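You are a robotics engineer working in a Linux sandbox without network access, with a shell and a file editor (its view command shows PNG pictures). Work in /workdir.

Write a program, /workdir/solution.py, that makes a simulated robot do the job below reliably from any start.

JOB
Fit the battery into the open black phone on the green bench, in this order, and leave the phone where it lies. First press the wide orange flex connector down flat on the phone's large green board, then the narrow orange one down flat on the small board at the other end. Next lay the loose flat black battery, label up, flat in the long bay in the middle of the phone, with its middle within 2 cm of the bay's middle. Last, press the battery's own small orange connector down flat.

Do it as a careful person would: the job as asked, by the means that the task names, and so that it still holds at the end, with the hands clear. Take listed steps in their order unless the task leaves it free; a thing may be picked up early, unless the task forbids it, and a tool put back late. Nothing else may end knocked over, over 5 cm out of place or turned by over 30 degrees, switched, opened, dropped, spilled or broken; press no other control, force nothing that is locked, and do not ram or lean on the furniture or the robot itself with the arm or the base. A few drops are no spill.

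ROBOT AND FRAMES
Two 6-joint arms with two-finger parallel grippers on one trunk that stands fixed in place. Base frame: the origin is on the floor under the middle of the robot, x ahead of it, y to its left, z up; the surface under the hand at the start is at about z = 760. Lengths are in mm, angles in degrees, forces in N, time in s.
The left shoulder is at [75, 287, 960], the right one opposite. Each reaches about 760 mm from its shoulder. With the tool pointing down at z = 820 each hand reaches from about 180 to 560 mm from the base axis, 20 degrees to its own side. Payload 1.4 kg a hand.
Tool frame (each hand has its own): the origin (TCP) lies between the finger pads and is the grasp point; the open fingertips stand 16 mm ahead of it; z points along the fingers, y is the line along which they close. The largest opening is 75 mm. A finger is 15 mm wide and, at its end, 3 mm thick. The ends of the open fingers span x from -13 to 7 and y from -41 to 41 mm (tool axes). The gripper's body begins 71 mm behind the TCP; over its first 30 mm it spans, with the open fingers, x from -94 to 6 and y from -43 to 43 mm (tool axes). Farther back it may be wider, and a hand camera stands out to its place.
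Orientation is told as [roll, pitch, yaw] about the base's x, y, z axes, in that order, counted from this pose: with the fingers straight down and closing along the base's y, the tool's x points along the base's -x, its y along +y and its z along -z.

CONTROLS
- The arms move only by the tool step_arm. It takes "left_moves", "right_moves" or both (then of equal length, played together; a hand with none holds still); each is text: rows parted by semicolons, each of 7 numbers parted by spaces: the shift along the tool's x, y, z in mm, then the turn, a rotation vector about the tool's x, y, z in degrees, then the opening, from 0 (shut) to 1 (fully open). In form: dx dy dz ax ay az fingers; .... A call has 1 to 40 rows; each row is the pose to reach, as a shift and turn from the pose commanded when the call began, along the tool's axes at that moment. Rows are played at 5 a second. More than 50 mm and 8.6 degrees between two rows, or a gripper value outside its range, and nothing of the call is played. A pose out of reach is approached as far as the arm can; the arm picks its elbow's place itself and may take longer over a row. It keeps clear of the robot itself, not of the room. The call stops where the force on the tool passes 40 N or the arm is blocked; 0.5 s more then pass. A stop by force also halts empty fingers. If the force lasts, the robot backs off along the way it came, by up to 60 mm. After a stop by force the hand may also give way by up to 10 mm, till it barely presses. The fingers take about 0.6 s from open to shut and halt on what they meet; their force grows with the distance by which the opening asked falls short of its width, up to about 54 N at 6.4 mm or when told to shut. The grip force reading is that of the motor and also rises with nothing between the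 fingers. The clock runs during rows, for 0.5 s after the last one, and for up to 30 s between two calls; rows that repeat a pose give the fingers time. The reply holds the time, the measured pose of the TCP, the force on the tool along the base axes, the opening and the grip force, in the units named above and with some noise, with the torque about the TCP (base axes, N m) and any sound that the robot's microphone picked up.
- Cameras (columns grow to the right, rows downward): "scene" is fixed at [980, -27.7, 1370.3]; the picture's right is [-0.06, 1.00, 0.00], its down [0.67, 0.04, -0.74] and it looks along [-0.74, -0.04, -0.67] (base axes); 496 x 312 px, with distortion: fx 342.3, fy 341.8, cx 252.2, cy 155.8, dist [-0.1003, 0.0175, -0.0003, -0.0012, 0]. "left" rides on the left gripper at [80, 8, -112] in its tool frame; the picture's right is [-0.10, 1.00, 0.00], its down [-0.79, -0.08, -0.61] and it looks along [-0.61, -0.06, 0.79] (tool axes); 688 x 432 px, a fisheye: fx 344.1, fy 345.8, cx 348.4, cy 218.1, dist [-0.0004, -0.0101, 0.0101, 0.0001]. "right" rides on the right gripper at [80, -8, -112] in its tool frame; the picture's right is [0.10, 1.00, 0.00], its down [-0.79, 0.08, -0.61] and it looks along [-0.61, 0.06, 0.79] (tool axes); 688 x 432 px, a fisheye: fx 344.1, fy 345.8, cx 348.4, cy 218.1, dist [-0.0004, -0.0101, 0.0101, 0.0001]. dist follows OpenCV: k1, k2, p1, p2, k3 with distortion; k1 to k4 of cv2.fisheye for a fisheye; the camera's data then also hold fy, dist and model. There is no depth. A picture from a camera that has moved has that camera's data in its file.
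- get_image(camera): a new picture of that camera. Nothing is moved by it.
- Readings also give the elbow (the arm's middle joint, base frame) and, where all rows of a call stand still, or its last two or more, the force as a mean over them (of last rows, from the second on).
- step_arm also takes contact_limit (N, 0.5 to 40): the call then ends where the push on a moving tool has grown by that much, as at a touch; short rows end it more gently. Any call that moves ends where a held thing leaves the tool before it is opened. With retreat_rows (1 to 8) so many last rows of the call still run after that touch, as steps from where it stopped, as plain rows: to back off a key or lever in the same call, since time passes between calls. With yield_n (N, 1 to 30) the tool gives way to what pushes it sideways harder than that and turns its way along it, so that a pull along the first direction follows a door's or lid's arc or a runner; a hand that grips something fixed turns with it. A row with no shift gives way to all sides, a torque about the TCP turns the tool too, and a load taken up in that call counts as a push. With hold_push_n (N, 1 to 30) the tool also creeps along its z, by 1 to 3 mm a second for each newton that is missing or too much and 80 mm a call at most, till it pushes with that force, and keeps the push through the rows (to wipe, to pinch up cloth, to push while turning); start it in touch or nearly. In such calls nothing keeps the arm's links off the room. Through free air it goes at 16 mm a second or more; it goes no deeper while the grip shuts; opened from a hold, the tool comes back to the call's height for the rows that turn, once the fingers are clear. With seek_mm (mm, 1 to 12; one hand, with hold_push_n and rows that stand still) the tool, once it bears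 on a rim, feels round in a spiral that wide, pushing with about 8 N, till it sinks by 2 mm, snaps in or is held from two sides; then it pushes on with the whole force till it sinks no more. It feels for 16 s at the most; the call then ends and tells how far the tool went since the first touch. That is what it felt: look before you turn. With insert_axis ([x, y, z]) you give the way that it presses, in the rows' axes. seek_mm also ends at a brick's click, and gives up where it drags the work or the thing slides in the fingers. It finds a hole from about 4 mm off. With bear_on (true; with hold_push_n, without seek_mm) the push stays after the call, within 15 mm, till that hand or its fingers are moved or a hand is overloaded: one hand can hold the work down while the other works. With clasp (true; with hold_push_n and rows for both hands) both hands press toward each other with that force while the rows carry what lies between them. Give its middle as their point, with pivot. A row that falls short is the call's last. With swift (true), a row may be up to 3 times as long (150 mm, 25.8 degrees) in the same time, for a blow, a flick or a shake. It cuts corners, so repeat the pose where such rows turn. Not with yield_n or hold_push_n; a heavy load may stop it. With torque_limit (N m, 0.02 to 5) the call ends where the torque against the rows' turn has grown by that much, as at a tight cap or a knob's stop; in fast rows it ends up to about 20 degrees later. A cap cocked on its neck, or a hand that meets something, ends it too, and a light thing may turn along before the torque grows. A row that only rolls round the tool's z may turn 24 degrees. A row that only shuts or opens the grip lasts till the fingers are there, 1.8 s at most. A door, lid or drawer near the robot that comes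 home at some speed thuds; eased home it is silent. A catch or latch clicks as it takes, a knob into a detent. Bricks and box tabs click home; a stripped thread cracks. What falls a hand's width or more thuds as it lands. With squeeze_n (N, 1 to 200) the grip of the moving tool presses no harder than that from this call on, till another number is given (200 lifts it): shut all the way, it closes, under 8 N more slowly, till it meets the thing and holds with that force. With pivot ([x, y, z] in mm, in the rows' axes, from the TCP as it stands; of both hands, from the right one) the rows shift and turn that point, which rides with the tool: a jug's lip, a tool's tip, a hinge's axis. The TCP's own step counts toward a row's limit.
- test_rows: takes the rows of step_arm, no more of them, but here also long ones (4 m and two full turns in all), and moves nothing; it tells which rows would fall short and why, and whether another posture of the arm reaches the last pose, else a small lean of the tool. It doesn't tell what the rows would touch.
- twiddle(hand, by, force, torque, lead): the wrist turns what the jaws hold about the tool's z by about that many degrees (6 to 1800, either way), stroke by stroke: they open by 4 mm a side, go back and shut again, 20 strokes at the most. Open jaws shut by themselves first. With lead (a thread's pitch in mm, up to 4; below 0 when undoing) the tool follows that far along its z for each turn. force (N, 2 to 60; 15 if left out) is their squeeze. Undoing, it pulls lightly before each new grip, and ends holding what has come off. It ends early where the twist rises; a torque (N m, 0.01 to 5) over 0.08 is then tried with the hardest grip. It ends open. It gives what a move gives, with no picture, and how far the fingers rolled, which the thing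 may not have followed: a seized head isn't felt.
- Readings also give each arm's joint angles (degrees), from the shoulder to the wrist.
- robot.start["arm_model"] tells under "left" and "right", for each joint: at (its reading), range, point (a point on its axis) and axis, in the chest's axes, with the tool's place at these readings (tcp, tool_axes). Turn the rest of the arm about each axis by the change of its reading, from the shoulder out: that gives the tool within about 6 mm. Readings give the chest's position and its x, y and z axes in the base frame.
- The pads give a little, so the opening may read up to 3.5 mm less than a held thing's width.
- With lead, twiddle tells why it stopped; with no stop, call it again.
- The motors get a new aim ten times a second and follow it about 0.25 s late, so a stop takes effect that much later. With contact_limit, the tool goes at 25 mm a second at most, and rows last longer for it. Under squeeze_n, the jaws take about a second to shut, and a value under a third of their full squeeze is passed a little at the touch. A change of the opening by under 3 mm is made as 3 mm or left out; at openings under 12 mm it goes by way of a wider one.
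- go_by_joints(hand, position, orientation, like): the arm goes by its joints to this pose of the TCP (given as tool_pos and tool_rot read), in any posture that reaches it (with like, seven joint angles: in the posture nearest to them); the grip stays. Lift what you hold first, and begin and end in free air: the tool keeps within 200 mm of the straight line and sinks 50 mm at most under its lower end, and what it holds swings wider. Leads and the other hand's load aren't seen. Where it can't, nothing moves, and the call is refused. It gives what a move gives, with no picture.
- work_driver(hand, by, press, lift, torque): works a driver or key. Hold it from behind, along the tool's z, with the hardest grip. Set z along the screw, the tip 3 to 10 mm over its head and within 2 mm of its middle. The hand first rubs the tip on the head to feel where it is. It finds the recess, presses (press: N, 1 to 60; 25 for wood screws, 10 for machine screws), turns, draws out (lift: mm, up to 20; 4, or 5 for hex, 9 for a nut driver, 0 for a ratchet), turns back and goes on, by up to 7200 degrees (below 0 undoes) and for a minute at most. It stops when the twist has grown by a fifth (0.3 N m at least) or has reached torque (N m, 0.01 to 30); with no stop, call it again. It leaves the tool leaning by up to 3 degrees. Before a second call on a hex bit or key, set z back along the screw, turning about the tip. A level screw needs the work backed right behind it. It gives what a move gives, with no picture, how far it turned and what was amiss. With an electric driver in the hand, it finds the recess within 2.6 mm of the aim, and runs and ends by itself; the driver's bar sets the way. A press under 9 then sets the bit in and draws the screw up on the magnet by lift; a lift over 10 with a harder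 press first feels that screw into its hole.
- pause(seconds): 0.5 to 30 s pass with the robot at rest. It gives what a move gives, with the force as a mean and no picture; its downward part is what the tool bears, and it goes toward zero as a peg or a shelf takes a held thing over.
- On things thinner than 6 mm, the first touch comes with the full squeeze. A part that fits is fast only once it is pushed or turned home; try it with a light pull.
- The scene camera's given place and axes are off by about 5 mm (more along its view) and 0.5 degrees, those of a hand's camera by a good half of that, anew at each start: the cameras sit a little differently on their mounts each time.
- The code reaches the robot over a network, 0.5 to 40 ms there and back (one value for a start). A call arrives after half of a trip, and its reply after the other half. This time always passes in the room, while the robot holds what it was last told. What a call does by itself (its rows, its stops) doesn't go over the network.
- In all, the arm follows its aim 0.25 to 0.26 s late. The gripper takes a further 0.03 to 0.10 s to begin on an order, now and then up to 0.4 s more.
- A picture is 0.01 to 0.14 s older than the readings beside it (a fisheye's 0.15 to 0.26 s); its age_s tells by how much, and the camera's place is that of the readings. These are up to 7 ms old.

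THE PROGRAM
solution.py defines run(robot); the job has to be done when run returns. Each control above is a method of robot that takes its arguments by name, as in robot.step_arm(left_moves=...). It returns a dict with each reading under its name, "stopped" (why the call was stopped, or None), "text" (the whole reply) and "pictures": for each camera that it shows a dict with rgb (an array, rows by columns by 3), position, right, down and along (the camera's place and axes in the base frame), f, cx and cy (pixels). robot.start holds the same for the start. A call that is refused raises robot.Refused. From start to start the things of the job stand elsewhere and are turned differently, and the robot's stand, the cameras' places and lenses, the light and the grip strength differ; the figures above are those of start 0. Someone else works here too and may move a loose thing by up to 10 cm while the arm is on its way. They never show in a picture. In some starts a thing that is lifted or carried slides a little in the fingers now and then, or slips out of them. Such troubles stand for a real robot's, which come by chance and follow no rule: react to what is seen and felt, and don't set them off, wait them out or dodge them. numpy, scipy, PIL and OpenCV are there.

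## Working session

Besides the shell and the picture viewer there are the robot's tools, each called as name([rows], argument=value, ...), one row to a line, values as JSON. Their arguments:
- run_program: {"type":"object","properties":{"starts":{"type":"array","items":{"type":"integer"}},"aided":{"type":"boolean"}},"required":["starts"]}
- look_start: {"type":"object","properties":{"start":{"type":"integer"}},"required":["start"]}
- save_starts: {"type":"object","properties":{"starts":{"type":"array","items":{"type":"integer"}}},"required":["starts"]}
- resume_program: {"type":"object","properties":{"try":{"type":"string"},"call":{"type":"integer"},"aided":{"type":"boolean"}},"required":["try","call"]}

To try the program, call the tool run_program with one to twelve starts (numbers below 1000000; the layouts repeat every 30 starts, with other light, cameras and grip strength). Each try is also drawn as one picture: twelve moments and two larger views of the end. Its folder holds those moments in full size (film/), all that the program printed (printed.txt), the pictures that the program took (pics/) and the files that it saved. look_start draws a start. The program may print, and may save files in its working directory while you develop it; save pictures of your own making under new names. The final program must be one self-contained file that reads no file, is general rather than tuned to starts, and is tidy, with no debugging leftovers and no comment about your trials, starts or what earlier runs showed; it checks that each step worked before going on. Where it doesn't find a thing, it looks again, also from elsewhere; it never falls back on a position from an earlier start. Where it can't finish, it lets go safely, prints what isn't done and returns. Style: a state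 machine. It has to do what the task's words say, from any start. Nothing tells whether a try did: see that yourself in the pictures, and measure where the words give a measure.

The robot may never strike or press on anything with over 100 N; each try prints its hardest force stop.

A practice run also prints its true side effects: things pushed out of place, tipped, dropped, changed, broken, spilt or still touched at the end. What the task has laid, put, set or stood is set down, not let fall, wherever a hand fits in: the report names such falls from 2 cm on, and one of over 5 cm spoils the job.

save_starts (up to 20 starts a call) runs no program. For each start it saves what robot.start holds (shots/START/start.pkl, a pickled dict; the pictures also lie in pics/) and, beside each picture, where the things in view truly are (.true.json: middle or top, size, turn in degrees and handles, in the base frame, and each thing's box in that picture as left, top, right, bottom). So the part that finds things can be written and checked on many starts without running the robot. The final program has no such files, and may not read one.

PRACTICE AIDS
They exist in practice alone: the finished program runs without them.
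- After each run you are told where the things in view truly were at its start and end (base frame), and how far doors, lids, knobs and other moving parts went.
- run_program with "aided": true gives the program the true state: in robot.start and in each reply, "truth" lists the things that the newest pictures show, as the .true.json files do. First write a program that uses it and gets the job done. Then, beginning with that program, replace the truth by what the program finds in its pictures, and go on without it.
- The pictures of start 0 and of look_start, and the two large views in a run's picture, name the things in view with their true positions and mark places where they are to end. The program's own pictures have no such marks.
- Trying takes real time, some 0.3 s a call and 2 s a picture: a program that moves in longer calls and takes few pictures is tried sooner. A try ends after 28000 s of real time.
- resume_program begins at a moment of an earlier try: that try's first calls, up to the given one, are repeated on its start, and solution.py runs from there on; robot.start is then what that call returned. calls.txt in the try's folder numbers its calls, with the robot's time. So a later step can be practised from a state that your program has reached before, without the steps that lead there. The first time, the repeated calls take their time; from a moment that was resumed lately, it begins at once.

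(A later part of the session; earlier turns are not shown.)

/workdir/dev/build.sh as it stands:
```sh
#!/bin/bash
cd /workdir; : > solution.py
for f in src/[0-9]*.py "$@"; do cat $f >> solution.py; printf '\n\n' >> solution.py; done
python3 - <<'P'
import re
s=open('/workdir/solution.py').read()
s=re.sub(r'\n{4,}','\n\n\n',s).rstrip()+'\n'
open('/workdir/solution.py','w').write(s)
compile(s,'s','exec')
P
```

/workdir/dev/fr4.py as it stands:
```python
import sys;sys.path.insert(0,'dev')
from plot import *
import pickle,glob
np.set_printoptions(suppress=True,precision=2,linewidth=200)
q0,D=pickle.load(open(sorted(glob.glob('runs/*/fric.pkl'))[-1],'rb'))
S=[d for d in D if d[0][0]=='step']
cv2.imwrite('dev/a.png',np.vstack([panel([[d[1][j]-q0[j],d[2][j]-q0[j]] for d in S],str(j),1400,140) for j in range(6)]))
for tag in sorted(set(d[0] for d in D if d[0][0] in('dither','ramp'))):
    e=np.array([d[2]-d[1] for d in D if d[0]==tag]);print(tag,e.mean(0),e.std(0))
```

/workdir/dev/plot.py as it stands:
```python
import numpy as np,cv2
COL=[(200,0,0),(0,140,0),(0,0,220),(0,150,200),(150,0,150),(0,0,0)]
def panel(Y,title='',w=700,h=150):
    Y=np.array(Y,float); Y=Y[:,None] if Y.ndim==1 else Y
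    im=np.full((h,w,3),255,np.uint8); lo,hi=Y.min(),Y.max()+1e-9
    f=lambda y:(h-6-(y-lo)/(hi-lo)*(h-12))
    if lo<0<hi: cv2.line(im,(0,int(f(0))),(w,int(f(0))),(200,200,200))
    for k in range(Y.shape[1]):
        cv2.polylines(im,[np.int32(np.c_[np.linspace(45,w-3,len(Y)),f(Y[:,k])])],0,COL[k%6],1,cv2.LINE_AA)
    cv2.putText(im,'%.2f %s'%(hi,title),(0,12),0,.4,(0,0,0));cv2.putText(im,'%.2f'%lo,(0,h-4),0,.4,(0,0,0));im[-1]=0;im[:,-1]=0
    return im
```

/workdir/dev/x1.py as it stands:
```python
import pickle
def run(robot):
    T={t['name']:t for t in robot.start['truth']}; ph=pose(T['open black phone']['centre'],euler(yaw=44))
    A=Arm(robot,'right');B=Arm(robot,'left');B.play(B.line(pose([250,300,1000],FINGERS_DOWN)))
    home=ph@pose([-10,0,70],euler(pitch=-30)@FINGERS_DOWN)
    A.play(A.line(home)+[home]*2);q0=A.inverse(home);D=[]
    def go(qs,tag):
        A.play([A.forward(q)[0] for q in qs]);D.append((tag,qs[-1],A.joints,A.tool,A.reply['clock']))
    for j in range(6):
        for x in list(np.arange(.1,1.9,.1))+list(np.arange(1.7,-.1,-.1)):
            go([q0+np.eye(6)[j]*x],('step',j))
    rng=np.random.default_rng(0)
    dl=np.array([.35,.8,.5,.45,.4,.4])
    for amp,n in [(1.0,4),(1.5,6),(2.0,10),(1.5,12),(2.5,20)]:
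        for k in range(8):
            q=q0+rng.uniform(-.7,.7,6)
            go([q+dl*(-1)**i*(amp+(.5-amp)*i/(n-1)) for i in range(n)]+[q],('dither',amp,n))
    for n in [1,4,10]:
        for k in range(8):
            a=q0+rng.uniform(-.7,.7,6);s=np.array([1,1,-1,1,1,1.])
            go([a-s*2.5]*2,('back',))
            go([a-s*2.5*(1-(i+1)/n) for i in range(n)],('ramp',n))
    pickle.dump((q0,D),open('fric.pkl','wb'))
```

View /workdir/dev/a.png

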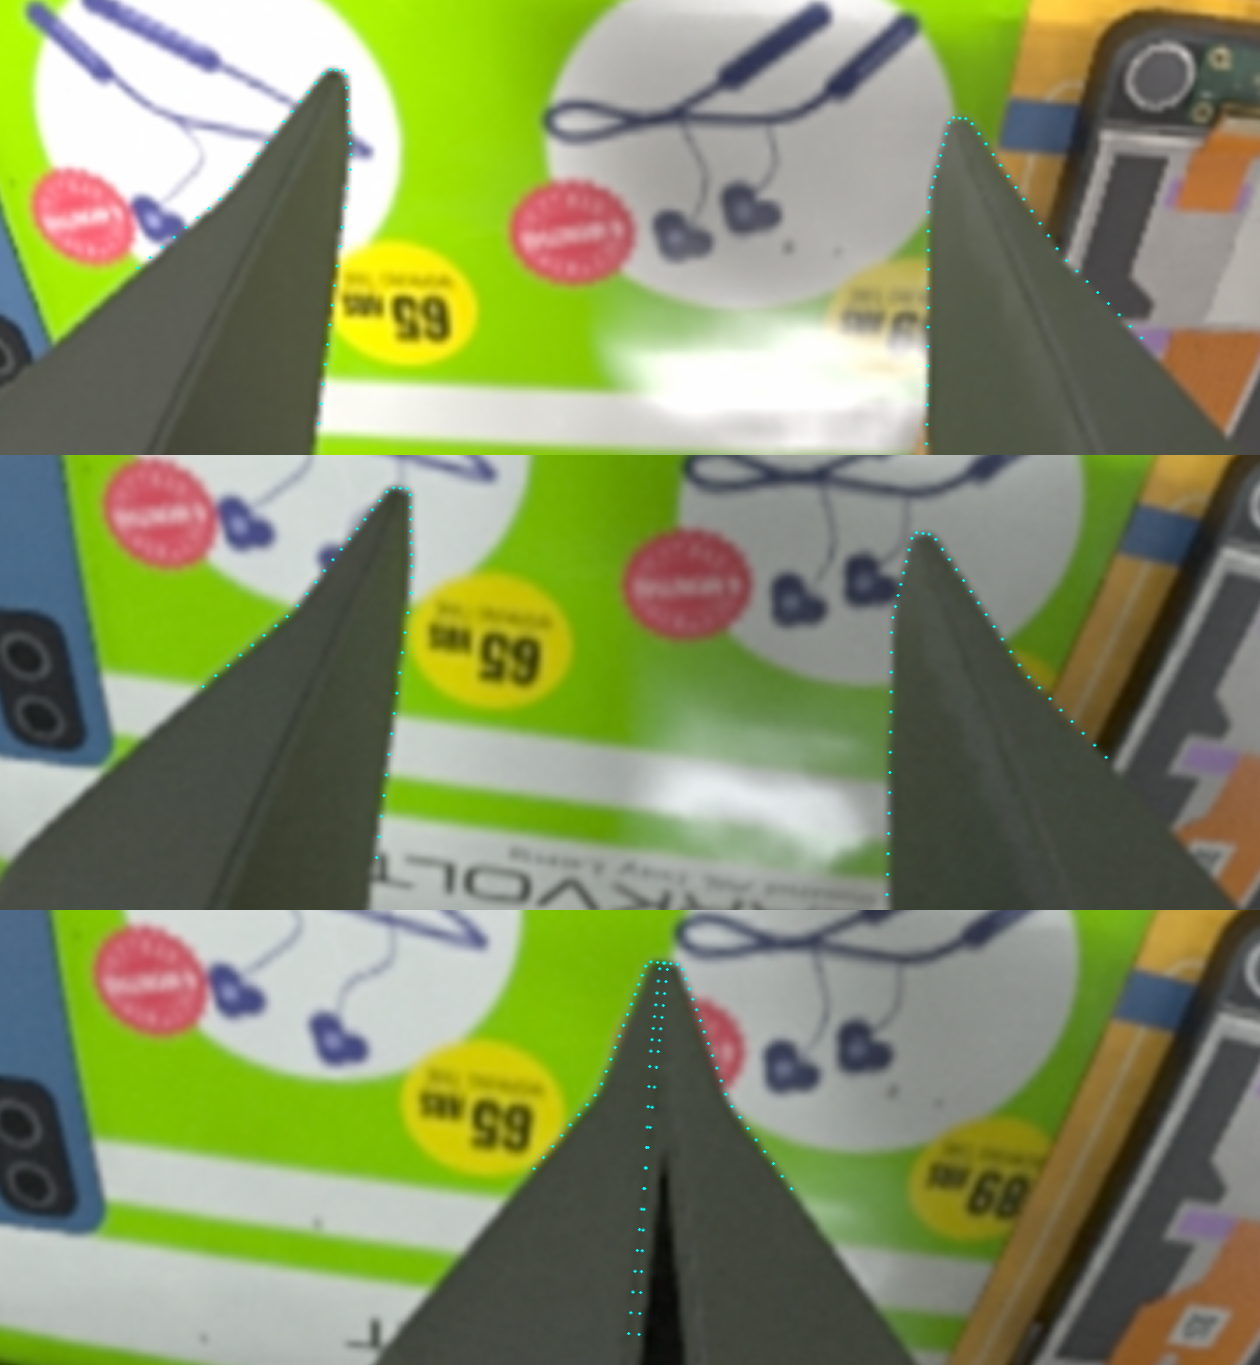

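```bash
cd /workdir; sed -i 's/\[(1.0,4),(1.5,6),(2.0,10),(1.5,12),(2.5,20)\]/[(1.0,4),(1.5,6),(1.5,14)]/; s/dl=np.array(\[.35,.8,.5,.45,.4,.4\])/dl=np.array([.35,.8,-.5,.45,.4,.4])/; s/s\*2.5/s*1.8/g' dev/x1.py
sed -i "s/D.append((tag,qs\[-1\],A.joints,A.tool,A.reply\['clock'\]))/&;pickle.dump((q0,D),open('fric.pkl','wb'))/" dev/x1.py; dev/build.sh dev/x1.py
```

```text
(no output)
```

run_program(starts=[6], aided=true)

```text
start 6: the program ran to its end; ended at 273 s after 290 calls; force stops 0; side effects: none; picture: runs/008_start6/film.png
truly, at the start (base frame, mm): wide flex connector middle [465.0, -71.0, 770.0], turned to 24.1 degrees (shut 0.0, open 100.0); narrow flex connector middle [397.0, -148.0, 770.0], turned to 22.0 degrees (shut 0.0, open 100.0); phone battery middle [525.0, 14.0, 762.0], turned -135.0 degrees; open black phone middle [437.0, -96.0, 766.0], turned -136.0 degrees; battery connector middle [575.0, 31.0, 769.0], turned to 55.0 degrees (shut 0.0, open 100.0); insulating tape roll middle [341.0, -296.0, 768.0], turned -135.0 degrees; front camera module middle [402.0, -189.0, 762.0], turned -135.0 degrees; pry stick middle [344.0, -332.0, 762.0], turned -29.0 degrees; charging board middle [382.0, -141.0, 767.0], turned -136.0 degrees; USB plug middle [446.0, 223.0, 745.0], turned -47.0 degrees; screw tray middle [268.0, -345.0, 769.0], turned -135.0 degrees; antenna lead middle [251.0, -192.0, 761.0]; phone charger middle [478.0, 253.0, 745.0], turned -47.0 degrees; cross-head precision screwdriver middle [335.0, -441.0, 767.0], turned -140.0 degrees; packed screen guard middle [440.0, -94.0, 761.0], turned -136.0 degrees; star precision screwdriver middle [358.0, -469.0, 767.0], turned -136.0 degrees
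truly, at the end (base frame, mm): wide flex connector middle [465.0, -71.0, 770.0], turned to 24.1 degrees (shut 0.0, open 100.0); narrow flex connector middle [397.0, -148.0, 770.0], turned to 22.0 degrees (shut 0.0, open 100.0); phone battery middle [525.0, 14.0, 762.0], turned -135.0 degrees; open black phone middle [437.0, -96.0, 766.0], turned -136.0 degrees; battery connector middle [575.0, 31.0, 769.0], turned to 55.0 degrees (shut 0.0, open 100.0); packed screen guard middle [440.0, -94.0, 761.0], turned -136.0 degrees; charging board middle [382.0, -141.0, 767.0], turned -136.0 degrees; main board middle [478.0, -57.0, 768.0], turned -138.0 degrees; front camera module middle [402.0, -189.0, 762.0], turned -135.0 degrees; air dial middle [584.0, -92.0, 800.0], turned to 135.0 degrees (shut 0.0, open 270.0); station power switch middle [591.0, -96.0, 859.0], turned to -11.0 degrees (shut -11.0, open 11.0); heat dial middle [619.0, -57.0, 800.0], turned to 135.0 degrees (shut 0.0, open 270.0); antenna lead middle [251.0, -192.0, 761.0]; insulating tape roll middle [341.0, -296.0, 768.0], turned -135.0 degrees; pry stick middle [344.0, -332.0, 762.0], turned -29.0 degrees; back cover middle [590.0, -322.0, 761.0], turned -132.0 degrees
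truly, parts that move: wide flex connector turns from 0 (shut) to 100 (open) degrees: 24.1 at the start, 24.1 to 24.1 on the way, 24.1 at the end; narrow flex connector turns from 0 (shut) to 100 (open) degrees: 22 at the start, 22 to 22 on the way, 22 at the end; battery connector turns from 0 (shut) to 100 (open) degrees: 55 at the start, 55 to 55 on the way, 55 at the end; tweezer arm turns from 0 (shut) to 4 (open) degrees: -0 at the start, -0 to -0 on the way, -0 at the end; air dial turns from 0 (shut) to 270 (open) degrees: 135 at the start, 135 to 135 on the way, 135 at the end; station power switch turns from -11 (shut) to 11 (open) degrees: -11 at the start, -11 to -11 on the way, -11 at the end; heat dial turns from 0 (shut) to 270 (open) degrees: 135 at the start, 135 to 135 on the way, 135 at the end
```

```bash
cd /workdir; python3 dev/fr4.py
```

```text
('dither', 1.0, 4) [-0.02  0.16 -0.02  0.1   0.06  0.07] [0.11 0.26 0.11 0.13 0.11 0.07]
('dither', 1.5, 6) [ 0.04  0.18 -0.06  0.11  0.07  0.05] [0.06 0.15 0.16 0.13 0.15 0.06]
('dither', 1.5, 14) [-0.02  0.15 -0.07  0.11 -0.01  0.06] [0.06 0.1  0.1  0.09 0.08 0.12]
('ramp', 1) [-0.23 -0.77  0.63 -0.21 -0.12 -0.23] [0.09 0.14 0.2  0.2  0.12 0.11]
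('ramp', 4) [-0.29 -0.68  0.6  -0.29 -0.39 -0.39] [0.07 0.11 0.19 0.22 0.14 0.1 ]
('ramp', 10) [-0.31 -0.62  0.52 -0.34 -0.43 -0.37] [0.08 0.1  0.17 0.18 0.13 0.08]
```

```bash
cd /workdir; ls; ls src dev runs; cat dev/build.sh; for f in src/*.py; do echo "=== $f"; cat $f; done
```

```text
dev
pics
runs
shots
solution.py
src
start0
dev:
a.png
b.png
base.py
build.sh
cam.py
fixg.py
fr.py
fr2.py
fr3.py
fr4.py
gauge.py
kin.py
lib.py
list.py
list2.py
mk.py
ortho.py
plot.py
scenes0.png
scenes1.png
scenes2.png
sfm.pkl
sfm.py
sfm2.pkl
t1.py
t2.py
t3.py
x1.py

runs:
003_start1
004_start5
005_start7
006_start14
006_start19
006_start8
007_start6
008_start6

src:
00_head.py
10_geom.py
20_model.py
30_vision.py
40_arm.py
#!/bin/bash
cd /workdir; : > solution.py
for f in src/[0-9]*.py "$@"; do cat $f >> solution.py; printf '\n\n' >> solution.py; done
python3 - <<'P'
import re
s=open('/workdir/solution.py').read()
s=re.sub(r'\n{4,}','\n\n\n',s).rstrip()+'\n'
open('/workdir/solution.py','w').write(s)
compile(s,'s','exec')
P
=== src/00_head.py
"""Fits the battery into the open phone."""
import cv2
import numpy as np
from numpy.linalg import inv, norm
from scipy.spatial.transform import Rotation

=== src/10_geom.py
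# ---------------------------------------------------------------- geometry
# A pose is a 4 x 4 matrix in mm. The frame of the phone, and that of the battery, has its origin under the
# middle of the thing, x along it (toward the large board, or toward the battery's connector) and z up.

FINGERS_DOWN = np.diag([-1.0, 1.0, -1.0])


def pose(position=(0, 0, 0), rotation=np.eye(3)):
    matrix = np.eye(4)
    matrix[:3, :3], matrix[:3, 3] = rotation, position
    return matrix


def euler(roll=0.0, pitch=0.0, yaw=0.0):
    return Rotation.from_euler("xyz", [roll, pitch, yaw], degrees=True).as_matrix()


def twist(vector):
    """The pose for a shift (mm) followed by a rotation vector (radians)."""
    return pose(vector[:3], Rotation.from_rotvec(vector[3:]).as_matrix())


def untwist(matrix):
    return np.r_[matrix[:3, 3], Rotation.from_matrix(matrix[:3, :3]).as_rotvec()]


def apply(matrix, points):
    return np.asarray(points, float) @ matrix[:3, :3].T + matrix[:3, 3]


def heading(matrix):
    return np.degrees(np.arctan2(matrix[1, 0], matrix[0, 0]))


def slope(matrix):
    return np.degrees(np.arccos(np.clip(matrix[2, 2], -1, 1)))


def box(x0, x1, y0, y1):
    return [(x0, y0), (x1, y0), (x1, y1), (x0, y1)]


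def disc(x, y, radius, start=0, stop=360, count=12):
    angles = np.radians(np.linspace(start, stop, count, endpoint=stop - start < 360))
    return list(zip(x + radius * np.cos(angles), y + radius * np.sin(angles)))


def rounded(half_x, half_y, radius):
    corners = [(1, 1, 0), (-1, 1, 90), (-1, -1, 180), (1, -1, 270)]
    return [point for sx, sy, angle in corners
            for point in disc(sx * (half_x - radius), sy * (half_y - radius), radius, angle, angle + 90, 5)]


class Picture:
    """One picture with its lens; `camera` is the camera's pose in the base frame as the robot reads it."""

    def __init__(self, data):
        self.rgb = cv2.GaussianBlur(np.float32(data["rgb"]), (0, 0), 0.6)
        self.focal = np.array([data["f"], data.get("fy", data["f"])])
        self.centre = np.array([data["cx"], data["cy"]])
        self.dist = np.r_[data.get("dist", ()), np.zeros(5)][:5]
        self.fisheye = data.get("model") == "fisheye"
        axes = np.transpose([data["right"], data["down"], data["along"]])
        self.camera = pose(data["position"], Rotation.from_matrix(axes).as_matrix())
        self.free = np.zeros(self.rgb.shape[:2], np.uint8)
        self.free[2:-2, 2:-2] = 255

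    def project(self, points):
        """Pixels of points given in the camera's frame."""
        x, y, z = np.moveaxis(points, -1, 0)
        k = self.dist
        if self.fisheye:
            radius = np.hypot(x, y) + 1e-9
            angle = np.minimum(np.arctan2(radius, z), 1.5)
            square = angle * angle
            scale = angle * (1 + square * (k[0] + square * (k[1] + square * (k[2] + square * k[3])))) / radius
            x, y = x * scale, y * scale
        else:
            x, y = x / np.maximum(z, 1.0), y / np.maximum(z, 1.0)
            square = np.minimum(x * x + y * y, 1.5)
            scale = 1 + square * (k[0] + square * (k[1] + square * k[4]))
            x, y = (x * scale + 2 * k[2] * x * y + k[3] * (square + 2 * x * x),
                    y * scale + 2 * k[3] * x * y + k[2] * (square + 2 * y * y))
        return np.stack([x, y], -1) * self.focal + self.centre

    def sample(self, pixels, image=None):
        """Colours at a two-dimensional array of pixels."""
        image = self.rgb if image is None else image
        return cv2.remap(image, np.float32(pixels), None, cv2.INTER_LINEAR)

    def shadow(self, points, margin):
        """A mask of the pixels behind the convex body with these corners (camera frame)."""
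        points = np.asarray(points, float)
        share = np.linspace(0, 1, 6)[:, None, None, None]
        dense = (points[:, None] * share + points[None] * (1 - share)).reshape(-1, 3)
        mask = np.zeros_like(self.free)
        cv2.fillConvexPoly(mask, cv2.convexHull(np.int32(np.round(self.project(dense)))), 255)
        return cv2.dilate(mask, np.ones((2 * margin + 1, 2 * margin + 1), np.uint8))
=== src/20_model.py
# ---------------------------------------------------------------- what the things look like
# A drawing lists its parts from the bottom up: colour, height of the outline, corners. A pair of heights
# stands for a block (foot, top). A part without a height is painted, but its outline is not relied on.

BLACK, METAL, BOARD, WHITE = (42, 42, 42), (160, 160, 155), (40, 70, 55), (190, 190, 185)
ORANGE, COPPER, AMBER, LILAC = (180, 95, 22), (195, 125, 80), (180, 130, 55), (140, 100, 160)
BRASS, PRINT, BENCH = (150, 135, 90), (105, 105, 102), (135, 160, 110)

PHONE_DRAWING = [
    (AMBER, None, box(-86, 92, -50, 50)),
    (BLACK, (1.0, 9.5), rounded(82.0, 37.8, 11.0)),
    (BOARD, None, box(-79, -63, -20, 32)),
    (BOARD, None, box(33, 78, -34, 34)),
    (METAL, None, box(-62, 33, -35, 35)),
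    (BLACK, 5.0, [(-54.1, 30.1), (24.2, 30.1), (24.2, 17.4), (-10.0, 17.4), (-11.5, 20.2), (-20.2, 20.2),
                  (-21.5, 18.2), (-54.1, 18.2)]),
    (BLACK, 5.0, [(-56.0, -20.3), (-30.8, -20.3), (-25.0, -13.3), (-20.9, -13.3), (-20.9, -21.0),
                  (-10.8, -21.0), (-10.8, -13.2), (24.4, -13.2), (24.4, -30.2), (-56.0, -30.2)]),
    (LILAC, 5.1, box(-18.7, -12.8, -19.3, 18.1)),
    (ORANGE, 5.1, box(-61, -45.9, -16.0, -4.0)),
    (ORANGE, 5.1, [(-18.5, 14.8), (33, 14.8), (33, -17.2), (7.3, -17.2), (-1.3, -7.0), (-18.5, -7.0)]),
    (METAL, 5.2, box(4.7, 16.2, -6.8, 4.6)),
    (PRINT, None, box(7, 14, -4.5, 2.3)),
    (ORANGE, None, box(-66, -58, -16.1, -3.9)),
    (ORANGE, None, box(28, 39, -17.3, 14.9)),
    (WHITE, (6.3, 8.0), box(-77.7, -71.6, -2.8, 3.8)),
    (WHITE, 7.0, disc(-72.0, -27.5, 6.1)),
    (BLACK, 7.0, disc(-72.0, -27.5, 4.9)),
    (BRASS, 6.4, disc(-76.3, 29.1, 1.9, count=6)),
    (BRASS, 6.4, disc(-66.1, 29.1, 1.9, count=6)),
    (BRASS, 6.4, disc(-76.3, -17.3, 1.9, count=6)),
    (METAL, (7.5, 9.4), [(45.0, 13.7), (62.2, 13.1), (60.8, -25.9), (43.6, -25.3)]),
    (COPPER, None, [(47.0, 13.0), (61.2, 12.5), (60.1, -18.7), (45.9, -18.2)]),
    (METAL, (7.5, 9.1), [(45.4, 30.7), (53.2, 30.4), (52.7, 16.4), (44.9, 16.7)]),
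    (METAL, (7.5, 9.4), [(64.9, 18.3), (77.2, 17.9), (76.9, 8.6), (64.6, 9.0)]),
    (METAL, (7.5, 9.4), [(62.6, 6.2), (70.4, 5.9), (70.1, -3.3), (62.3, -3.0)]),
    (METAL, (7.5, 9.5), [(63.7, -12.0), (76.4, -12.4), (75.9, -27.4), (63.2, -27.0)]),
    (COPPER, (7.5, 9.4), [(53.7, 20.3), (63.3, 20.0), (63.1, 14.2), (53.5, 14.5)]),
    (COPPER, (7.5, 9.4), [(63.0, -4.7), (77.0, -5.2), (76.8, -11.2), (62.8, -10.7)]),
]

BATTERY_DRAWING = [
    (BENCH, None, box(-50, 50, -39, 39)),
    (BLACK, (0.0, 5.0), box(-42.5, 42.5, -31.5, 31.5)),
    (WHITE, 5.0, box(-37.4, -13.0, 13.9, 27.0)),
    (PRINT, None, box(-35, -15.4, 15.2, 25.7)),
    (PRINT, None, box(-15.6, 36.5, -3.6, 5.0)),
    (PRINT, None, box(1.4, 36.5, -25.6, -18.0)),
    (AMBER, 5.0, box(38.5, 45, -27.9, 27.9)),
    (BENCH, None, box(42.5, 50, -39, 39)),
]


class Model:
    """A drawing, as a top view for the coarse search and as points on its outlines for the fine fit."""
    STEP = 0.25

    def __init__(self, drawing, height):
        self.height = height
        self.low, high = np.min(drawing[0][2], 0), np.max(drawing[0][2], 0)
        self.radius = np.max(np.abs([self.low, high]), 0)
        owner = np.zeros(np.int32((high - self.low) / self.STEP)[::-1] + 1, np.uint8)
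        for index, (_, _, corners) in enumerate(drawing):
            cv2.fillPoly(owner, [np.int32(np.round((corners - self.low) / self.STEP))], index)
        colours = np.float32([part[0] for part in drawing])
        self.top_view = colours[owner]

        def owner_at(point):
            column, row = np.int32(np.round((point - self.low) / self.STEP))
            return owner[min(max(row, 0), len(owner) - 1), min(max(column, 0), owner.shape[1] - 1)]

        rows = []
        for index, (_, heights, corners) in enumerate(drawing):
            if heights is None:
                continue
            corners = np.array(corners, float)
            side = np.sign(cv2.contourArea(np.float32(corners), True))
            for first, second in zip(corners, np.roll(corners, -1, 0)):
                length = norm(second - first)
                outward = side * np.array([second[1] - first[1], first[0] - second[0]]) / length
                count = max(1, int(length / 2.2))
                for share in (np.arange(count) + 0.5) / count:
                    point = first + share * (second - first)
                    beyond = owner_at(point + 0.6 * outward)
                    contrast = colours[beyond] - colours[index]
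                    if owner_at(point - 0.5 * outward) == index and beyond < index and norm(contrast) > 50:
                        rows.append(np.r_[point, outward, np.broadcast_to(heights, 2), contrast / norm(contrast),
                                          index])
        self.points, self.outward, self.heights, self.contrast, self.part = np.split(np.array(rows), [2, 4, 6, 9], 1)

    def outline(self, seen):
        """The points of the outlines, and their directions, for a thing at the pose `seen` in the camera."""
        eye = inv(seen)[:3, 3]
        facing = np.sum((eye[:2] - self.points) * self.outward, 1) > 0
        points = np.c_[self.points, np.where(facing, self.heights[:, 0], self.heights[:, 1])]
        outward = np.c_[self.outward, np.zeros(len(points))]
        return points, np.cross([0, 0, 1], outward), outward, self.contrast


class Fingers:
    """The outline of the two fingertips as the hand's camera sees it, in the tool frame."""
    EDGE = np.array([(-30.3, 0.65, -9.0), (-6.5, -0.4, 16.0), (6.5, -0.4, 16.0), (6.5, 1.9, 16.0),
                     (7.7, 6.2, -12.0), (8.2, 11.6, -26.0)])

    def __init__(self, opening):
        rows = []
        for side in (-1, 1):
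            corners = (self.EDGE + [0, opening / 2, 0]) * [1, side, 1]
            for first, second, outward, count in zip(corners, corners[1:], [(0, -side, 0), (0, -side, 0), (0, 0, 1),
                                                                            (0, side, 0), (0, side, 0)], (14, 8, 3, 12, 8)):
                for share in (np.arange(count) + 0.5) / count:
                    rows.append(np.r_[first + share * (second - first), (second - first) / norm(second - first), outward])
        self.rows = np.array(rows)

    def outline(self, seen):
        return (*np.split(self.rows, 3, 1), np.tile(np.array(BENCH) / norm(BENCH), (len(self.rows), 1)))


PHONE = Model(PHONE_DRAWING, 6.0)
BATTERY = Model(BATTERY_DRAWING, 5.0)
=== src/30_vision.py
# ---------------------------------------------------------------- finding and fitting


class Fit:
    """A pose in the camera's frame, with the share and the number of outline points that bear it out."""

    def __init__(self, seen, share=0.0, count=0, spread=np.full(6, np.inf)):
        self.seen, self.share, self.count, self.spread = seen, share, count, spread


def edge_peaks(picture, pixels, normals, contrast, reach):
    """Along each normal: how strongly the colour changes in the expected way, and where exactly."""
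    offsets = np.arange(-reach - 1.0, reach + 1.01, 0.5)
    line = pixels[:, None] + offsets[None, :, None] * normals[:, None]
    along = normals[:, None, ::-1] * [1, -1]
    profile = sum(picture.sample(line + shift * along) for shift in (-1.5, -0.5, 0.5, 1.5)) / 4
    change = profile[:, 2:] - profile[:, :-2]
    strength = np.einsum("ntc,nc->nt", change, contrast)
    likeness = strength / (norm(change, axis=2) + 1e-3)
    before, here, after = strength[:, :-2], strength[:, 1:-1], strength[:, 2:]
    is_peak = (here >= before) & (here > after) & (here > 2.5) & (likeness[:, 1:-1] > 0.45)
    is_peak &= picture.sample(line, picture.free)[:, 2:-2] > 250
    places = offsets[2:-2] + 0.25 * (before - after) / np.minimum(before - 2 * here + after, -1e-6) * is_peak
    return np.where(is_peak, here * likeness[:, 1:-1], 0.0), places


def fit_edges(picture, model, guess, reach=8.0, leeway=(20, 20, 20, 0.15, 0.15, 0.15)):
    """Moves the model from the guessed pose until its outlines lie on the picture's edges."""
    seen, prior = guess, np.diag(1 / np.square(leeway))
    for window in (reach, max(reach / 2, 3.0), 3.0, 2.5):
        points, along, outward, contrast = model.outline(seen)
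        pixels = picture.project(apply(seen, points))
        tangents = picture.project(apply(seen, points + 0.1 * along)) - pixels
        normals = tangents[:, ::-1] * [1, -1] / (norm(tangents, axis=1)[:, None] + 1e-9)
        normals *= np.sign(np.sum(normals * (picture.project(apply(seen, points + 0.1 * outward)) - pixels), 1))[:, None]
        shown = picture.sample(pixels[:, None], picture.free)[:, 0] > 250
        if shown.sum() < 12:
            return Fit(guess)
        points, pixels, normals = points[shown], pixels[shown], normals[shown]
        strength, places = edge_peaks(picture, pixels, normals, contrast[shown], window)
        steps = np.diag([1e-2] * 3 + [1e-4] * 3)
        slopes = np.stack([np.sum(normals * (picture.project(apply(seen @ twist(step), points)) - pixels), 1)
                           / step.sum() for step in steps], 1)
        drift, move, rows = untwist(inv(guess) @ seen), np.zeros(6), np.arange(len(points))
        for width in np.geomspace(window * 0.7, max(window / 6, 0.5), 6):
            misses = places - (slopes @ move)[:, None]
            best = np.argmax(strength * np.exp(-0.5 * (misses / (width + 0.5)) ** 2), 1)
            miss, found = misses[rows, best], strength[rows, best]
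            weights = found / (found + 8) / (1 + (miss / width) ** 2) ** 2 / (0.3 + width / 2) ** 2
            normal_matrix = slopes.T @ (slopes * weights[:, None]) + prior
            move = move + np.linalg.solve(normal_matrix, slopes.T @ (weights * miss) - prior @ (drift + move))
        seen = seen @ twist(move)
    agree = (found > 4) & (np.abs(miss) < 0.9)
    return Fit(seen, agree.mean(), int(agree.sum()), np.sqrt(np.diag(inv(normal_matrix))))


def search(picture, model, level, span, step, count=3, headings=range(0, 360, 6)):
    """The likeliest poses of a thing that lies on a level plane within `span` of the origin of `level`,
    which is the plane's frame as seen from the camera. Gives (likeness, pose in the camera) pairs."""
    size = int((span + norm(model.radius)) / step)
    axis = np.arange(-size, size + 1) * step
    fine = np.arange(-size * 2, size * 2 + 1) * step / 2
    x, y = np.meshgrid(fine, fine)
    pixels = picture.project(apply(level, np.stack([x, y, np.full_like(x, model.height)], -1)))
    view = cv2.pyrDown(picture.sample(pixels))
    free = np.float32(picture.sample(pixels, picture.free)[::2, ::2] > 250)
    view = np.sqrt(view) * free[..., None]
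    energy = np.sum(view * view, 2)
    top = np.sqrt(cv2.GaussianBlur(model.top_view, (0, 0), 0.7 * step / model.STEP))
    half = int(norm(model.radius) / step)
    x, y = np.meshgrid(axis[size - half:size + half + 1], axis[size - half:size + half + 1])

    def slide(image, kernel):
        return cv2.matchTemplate(image, kernel, cv2.TM_CCORR)

    best, best_heading = -1.0, 0
    for angle in headings:
        local = np.float32((np.stack([x, y], -1) @ euler(yaw=angle)[:2, :2] - model.low) / model.STEP)
        inside = cv2.remap(np.ones(top.shape[:2], np.float32), local, None, cv2.INTER_NEAREST)
        pattern = cv2.remap(top, local, None, cv2.INTER_LINEAR, borderMode=cv2.BORDER_REPLICATE) * inside[..., None]
        area = np.maximum(slide(free, inside), 1.0)
        view_sum = np.stack([slide(view[..., c], inside) for c in range(3)], -1)
        pattern_sum = np.stack([slide(free, pattern[..., c]) for c in range(3)], -1)
        cross = slide(view, pattern) - np.sum(view_sum * pattern_sum, 2) / area
        view_spread = slide(energy, inside) - np.sum(view_sum ** 2, 2) / area
        pattern_spread = slide(free, np.sum(pattern ** 2, 2)) - np.sum(pattern_sum ** 2, 2) / area
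        likeness = cross / np.sqrt((np.maximum(view_spread, 0) + area) * (np.maximum(pattern_spread, 0) + area))
        likeness *= np.minimum(area / inside.sum() / 0.7, 1.0)
        best_heading = np.where(likeness > best, angle, best_heading)
        best = np.maximum(best, likeness)
    found = []
    for _ in range(count):
        row, column = np.unravel_index(np.argmax(best), best.shape)
        place = pose([axis[column + half], axis[row + half], 0], euler(yaw=best_heading[row, column]))
        found.append((float(best[row, column]), level @ place))
        cv2.circle(best, (int(column), int(row)), int(20 / step), -1.0, -1)
    return found
=== src/40_arm.py
# ---------------------------------------------------------------- the arm

JOINTS = [0, 1, 3, 4, 5, 6]


class Arm:
    """One arm: its kinematics, the pose it reads and the pose it was last told to take."""

    def __init__(self, robot, side):
        self.robot, self.side = robot, side
        model = robot.start["arm_model"][side]
        self.rest = np.array(model["at"])[JOINTS]
        self.limits = np.array(model["range"])[JOINTS]
        self.axes = np.array(model["axis"])[JOINTS]
        self.pivots = np.array(model["point"])[JOINTS]
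        self.chest = pose(robot.start["chest position"], np.transpose(robot.start["chest axes"]))
        self.rest_tool = pose(model["tcp"], Rotation.from_matrix(np.transpose(model["tool_axes"])).as_matrix())
        self.grip = 1.0
        self.read(robot.start)
        self.command = self.tool

    def read(self, reply):
        self.reply = reply
        self.tool = pose(reply[self.side + "_tool_pos"], euler(*reply[self.side + "_tool_rot"]) @ FINGERS_DOWN)
        self.joints = np.array(reply[self.side + "_joint angles"])[JOINTS]
        self.opening = reply[self.side + "_grip_width"]
        self.force = np.array(reply[self.side + "_ft_force"])

    def forward(self, joints):
        """The tool's pose at these joint angles, and its motion (mm, radians) per degree of each joint."""
        link, axes, pivots = self.chest, [], []
        for axis, pivot, angle in zip(self.axes, self.pivots, np.radians(joints - self.rest)):
            axes.append(link[:3, :3] @ axis)
            pivots.append(apply(link, pivot))
            turn = Rotation.from_rotvec(axis * angle).as_matrix()
            link = link @ pose(pivot - turn @ pivot, turn)
        tool = link @ self.rest_tool
        return tool, np.radians(np.c_[np.cross(axes, tool[:3, 3] - pivots), axes].T)

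    def inverse(self, goal):
        """The joint angles for this pose near the present ones, or None where it is out of reach."""
        joints, scale = self.joints.copy(), np.array([1, 1, 1, 250, 250, 250])
        for _ in range(40):
            tool, jacobian = self.forward(joints)
            turn = Rotation.from_matrix(goal[:3, :3] @ tool[:3, :3].T).as_rotvec()
            error = np.r_[goal[:3, 3] - tool[:3, 3], turn] * scale
            if norm(error) < 0.01:
                return joints
            jacobian = jacobian * scale[:, None]
            step = np.linalg.solve(jacobian.T @ jacobian + 0.003 * np.eye(6), jacobian.T @ error)
            joints = np.clip(joints + step / max(1.0, np.abs(step).max() / 12), *self.limits.T)
        return None

    def play(self, poses, grip=None, **options):
        """Plays the poses as rows."""
        self.grip = self.grip if grip is None else grip
        rows = []
        for goal in poses:
            step = untwist(inv(self.command) @ goal)
            rows.append(" ".join(f"{value:.3f}" for value in (*step[:3], *np.degrees(step[3:]), self.grip)))
        self.read(self.robot.step_arm(**{self.side + "_moves": "; ".join(rows)}, **options))
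        self.command = poses[-1]

    def line(self, goal, pace=25.0, start=None):
        """Rows from the commanded pose to the goal, at most `pace` mm apart."""
        start = self.command if start is None else start
        step = untwist(inv(start) @ goal)
        count = int(max(norm(step[:3]) / pace, np.degrees(norm(step[3:])) / min(pace / 4, 7))) + 1
        return [start @ twist(step * (index + 1) / count) for index in range(count)]
```

```bash
cd /workdir; cat dev/lib.py; echo ======; cat dev/t1.py; echo ======; cat dev/t3.py; echo =====; cat dev/x1.py; echo ====; cat dev/fr4.py; cat dev/plot.py; ls runs/006_start14 runs/006_start14/pics
```

```text
import glob,pickle,sys,time
for _f in sorted(glob.glob('/workdir/src/[0-9]*.py')): exec(compile(open(_f).read(),_f,'exec'))
def save(n,im): cv2.imwrite(n,np.ascontiguousarray(np.uint8(np.clip(im,0,255))[:,:,::-1]))
def draw(pic,pairs,z=2,crop=None):
    im=cv2.resize(np.uint8(255*(np.clip(pic.rgb,0,255)/255)**.75),None,fx=z,fy=z,interpolation=cv2.INTER_CUBIC)
    for (m,seen),c in zip(pairs,[(0,255,255),(255,0,255),(255,255,0),(255,0,0)]):
        px=pic.project(apply(seen,m.outline(seen)[0]))
        sh=pic.sample(px[:,None],pic.free)[:,0]>250
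        for p,s in zip((px+.5)*z-.5,sh): cv2.circle(im,tuple(np.int32(p*16)),14 if s else 6,c,-1,cv2.LINE_AA,4)
    if crop: im=im[int(crop[1]*z):int(crop[3]*z),int(crop[0]*z):int(crop[2]*z)]
    return im
def tile(ims,n):
    ims=list(ims)
    while len(ims)%n: ims.append(ims[0]*0)
    return np.vstack([np.hstack(ims[i:i+n]) for i in range(0,len(ims),n)])
def show(T): 
    v=untwist(T); return ' '.join('%6.2f'%x for x in np.r_[v[:3],np.degrees(v[3:])])
def toolpose(r,h='right'): return pose(r[h+'_tool_pos'],euler(*r[h+'_tool_rot'])@FINGERS_DOWN)
def meas(pic,model,seen,win=2.5):
    points,along,outward,contrast=model.outline(seen);pixels=pic.project(apply(seen,points))
    t=pic.project(apply(seen,points+.1*along))-pixels;n=t[:,::-1]*[1,-1]/norm(t,axis=1)[:,None]
    n*=np.sign(np.sum(n*(pic.project(apply(seen,points+.1*outward))-pixels),1))[:,None]
    s,pl=edge_peaks(pic,pixels,n,contrast,win);b=np.argmax(s*np.exp(-.5*(pl/(win/1.5))**2),1);r=np.arange(len(b))
    return pixels+n*pl[r,b][:,None],n,s[r,b],pl[r,b]
======
exec(open('dev/lib.py').read())
P,pos,A,pos0,A0,X,cnt=pickle.load(open('dev/sfm2.pkl','rb'))
def mask(pic):
    cv2.fillPoly(pic.free,[np.int32([[262,160],[245,160],[100,330],[100,432],[560,432],[560,320],[440,175],[420,175],[412,350],[260,330]])],0)
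ims=[]
for k in range(len(P)):
    pic=Picture(P[k]);mask(pic);true=inv(pose(pos[k],A[k].T));lev=inv(pose(pos0[k],A0[k].T));pairs=[]
    if k<11 or 15<k<21:
        t=time.time();c=search(pic,PHONE,lev,60,2.0);t1=time.time();f=fit_edges(pic,PHONE,c[0][1],12)
        print(k,'ph',['%.2f'%x[0] for x in c],show(inv(true)@f.seen),'%.2f'%f.share,f.count,'%.2f %.2f'%(t1-t,time.time()-t1));pairs.append((PHONE,f.seen))
    if 11<=k<16 or k in(0,16,17,21):
        c=search(pic,BATTERY,lev@pose([160,0,0]),100,2.0);f=fit_edges(pic,BATTERY,c[0][1],12)
        print(k,'  b',['%.2f'%x[0] for x in c],show(inv(true)@f.seen),'%.2f'%f.share,f.count);pairs.append((BATTERY,f.seen))
    if k in(1,8,12,14): ims.append(draw(pic,pairs,2.2,(180,0,500,300)))
save('dev/a.png',tile(ims,2))
======
exec(open('dev/lib.py').read())
from scipy.optimize import least_squares
S=[]
for run in ['006_start14','006_start19','005_start7']:
    L=pickle.load(open(f'runs/{run}/log.pkl','rb'))
    S.append([(Picture(r['pictures'][c]),t[1]) for t,c,r in (L[:4] if run[2]=='6' else L[2:4])])
    if run[2]=='6':
        for t,c,r in L[::3]: print(show(inv(toolpose(t[2]))@Picture(r['pictures'][c]).camera))
        nom=inv(Picture(r['pictures'][c]).camera)@toolpose(t[2])
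E0=np.array([(-32.0, 0.5, -9.0), (-7.0, 0.0, 16.0), (6.5, 0.0, 16.0), (6.5, 1.8, 16.0), (6.5, 6.0, -12.0),(6.5, 12.0, -26.0)])
def shape(x):
    e=E0.copy();e[0,0]+=x[0];e[0,1]+=x[1];e[1,0]+=x[2];e[1:3,1]+=x[3];e[3,1]+=x[4];e[4,1]+=x[5];e[4,2]+=x[6];e[5,1]+=x[7];e[4,0]+=x[8];e[5,0]+=x[8]*1.5+x[9]*0;return e
x=np.zeros(10+6*len(S));Fingers.EDGE=E0
for k,s in enumerate(S): x[10+6*k:16+6*k]=untwist(inv(nom)@fit_edges(s[0][0],Fingers(s[0][1]),nom,14,(4,4,4,.006,.006,.006)).seen)
for win in [10,8,6,4,3,2,2]:
    Fingers.EDGE=shape(x);M=[[meas(p,Fingers(w),nom@twist(x[10+6*k:16+6*k]),win) for p,w in s] for k,s in enumerate(S)]
    def res(x):
        Fingers.EDGE=shape(x);o=[]
        for k,pics in enumerate(S):
          for (p,w),(q,n,s,_) in zip(pics,M[k]):
            r=np.sum((p.project(apply(nom@twist(x[10+6*k:16+6*k]),Fingers(w).rows[:,:3]))-q)*n,1)*(s>8)
            if w<1: r=r*(np.tile(np.arange(45),2)>=22)
            o.append(r)
          o.append(x[10+6*k:16+6*k]/[10,10,10,.01,.01,.01])
        return np.r_[np.concatenate(o),x[:10]/20]
    r=least_squares(res,x,loss='soft_l1',f_scale=.3);x=r.x;print(np.median(np.abs(r.fun[r.fun!=0])))
print(np.round(shape(x),2).tolist(),np.round(x[10:].reshape(-1,6),3));Fingers.EDGE=shape(x)
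save('dev/a.png',tile([draw(S[k][i][0],[(Fingers(S[k][i][1]),nom@twist(x[10+6*k:16+6*k]))],3.5,(160,150,520,280)) for k,i in [(0,0),(1,1),(1,3)]],1))
o=[]
for s in range(30):
    st=pickle.load(open(f'shots/{s}/start.pkl','rb'));p=Picture(st['pictures']['right'])
    f=fit_edges(p,Fingers(75),nom,14,(4,4,4,.006,.006,.006));o.append(np.r_[untwist(inv(nom)@f.seen),f.share])
print(np.median(o,0),np.std(o,0),np.array(o)[[14,19,7],:3])
=====
import pickle
def run(robot):
    T={t['name']:t for t in robot.start['truth']}; ph=pose(T['open black phone']['centre'],euler(yaw=44))
    A=Arm(robot,'right');B=Arm(robot,'left');B.play(B.line(pose([250,300,1000],FINGERS_DOWN)))
    home=ph@pose([-10,0,70],euler(pitch=-30)@FINGERS_DOWN)
    A.play(A.line(home)+[home]*2);q0=A.inverse(home);D=[]
    def go(qs,tag):
        A.play([A.forward(q)[0] for q in qs]);D.append((tag,qs[-1],A.joints,A.tool,A.reply['clock']));pickle.dump((q0,D),open('fric.pkl','wb'))
    for j in range(6):
        for x in list(np.arange(.1,1.9,.1))+list(np.arange(1.7,-.1,-.1)):
            go([q0+np.eye(6)[j]*x],('step',j))
    rng=np.random.default_rng(0)
    dl=np.array([.35,.8,-.5,.45,.4,.4])
    for amp,n in [(1.0,4),(1.5,6),(1.5,14)]:
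        for k in range(8):
            q=q0+rng.uniform(-.7,.7,6)
            go([q+dl*(-1)**i*(amp+(.5-amp)*i/(n-1)) for i in range(n)]+[q],('dither',amp,n))
    for n in [1,4,10]:
        for k in range(8):
            a=q0+rng.uniform(-.7,.7,6);s=np.array([1,1,-1,1,1,1.])
            go([a-s*1.8]*2,('back',))
            go([a-s*1.8*(1-(i+1)/n) for i in range(n)],('ramp',n))
    pickle.dump((q0,D),open('fric.pkl','wb'))
====
import sys;sys.path.insert(0,'dev')
from plot import *
import pickle,glob
np.set_printoptions(suppress=True,precision=2,linewidth=200)
q0,D=pickle.load(open(sorted(glob.glob('runs/*/fric.pkl'))[-1],'rb'))
S=[d for d in D if d[0][0]=='step']
cv2.imwrite('dev/a.png',np.vstack([panel([[d[1][j]-q0[j],d[2][j]-q0[j]] for d in S],str(j),1400,140) for j in range(6)]))
for tag in sorted(set(d[0] for d in D if d[0][0] in('dither','ramp'))):
    e=np.array([d[2]-d[1] for d in D if d[0]==tag]);print(tag,e.mean(0),e.std(0))
import numpy as np,cv2
COL=[(200,0,0),(0,140,0),(0,0,220),(0,150,200),(150,0,150),(0,0,0)]
def panel(Y,title='',w=700,h=150):
    Y=np.array(Y,float); Y=Y[:,None] if Y.ndim==1 else Y
    im=np.full((h,w,3),255,np.uint8); lo,hi=Y.min(),Y.max()+1e-9
    f=lambda y:(h-6-(y-lo)/(hi-lo)*(h-12))
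    if lo<0<hi: cv2.line(im,(0,int(f(0))),(w,int(f(0))),(200,200,200))
    for k in range(Y.shape[1]):
        cv2.polylines(im,[np.int32(np.c_[np.linspace(45,w-3,len(Y)),f(Y[:,k])])],0,COL[k%6],1,cv2.LINE_AA)
    cv2.putText(im,'%.2f %s'%(hi,title),(0,12),0,.4,(0,0,0));cv2.putText(im,'%.2f'%lo,(0,h-4),0,.4,(0,0,0));im[-1]=0;im[:,-1]=0
    return im
runs/006_start14:
calls.txt
film
film.png
log.pkl
pics
printed.txt
solution.py

runs/006_start14/pics:
000_left.json
000_left.png
000_right.json
000_right.png
000_scene.json
000_scene.png
006_right.json
006_right.png
008_right.json
008_right.png
010_right.json
010_right.png
013_right.json
013_right.png
015_right.json
015_right.png
017_right.json
017_right.png
020_right.json
020_right.png
022_right.json
022_right.png
024_right.json
024_right.png
```

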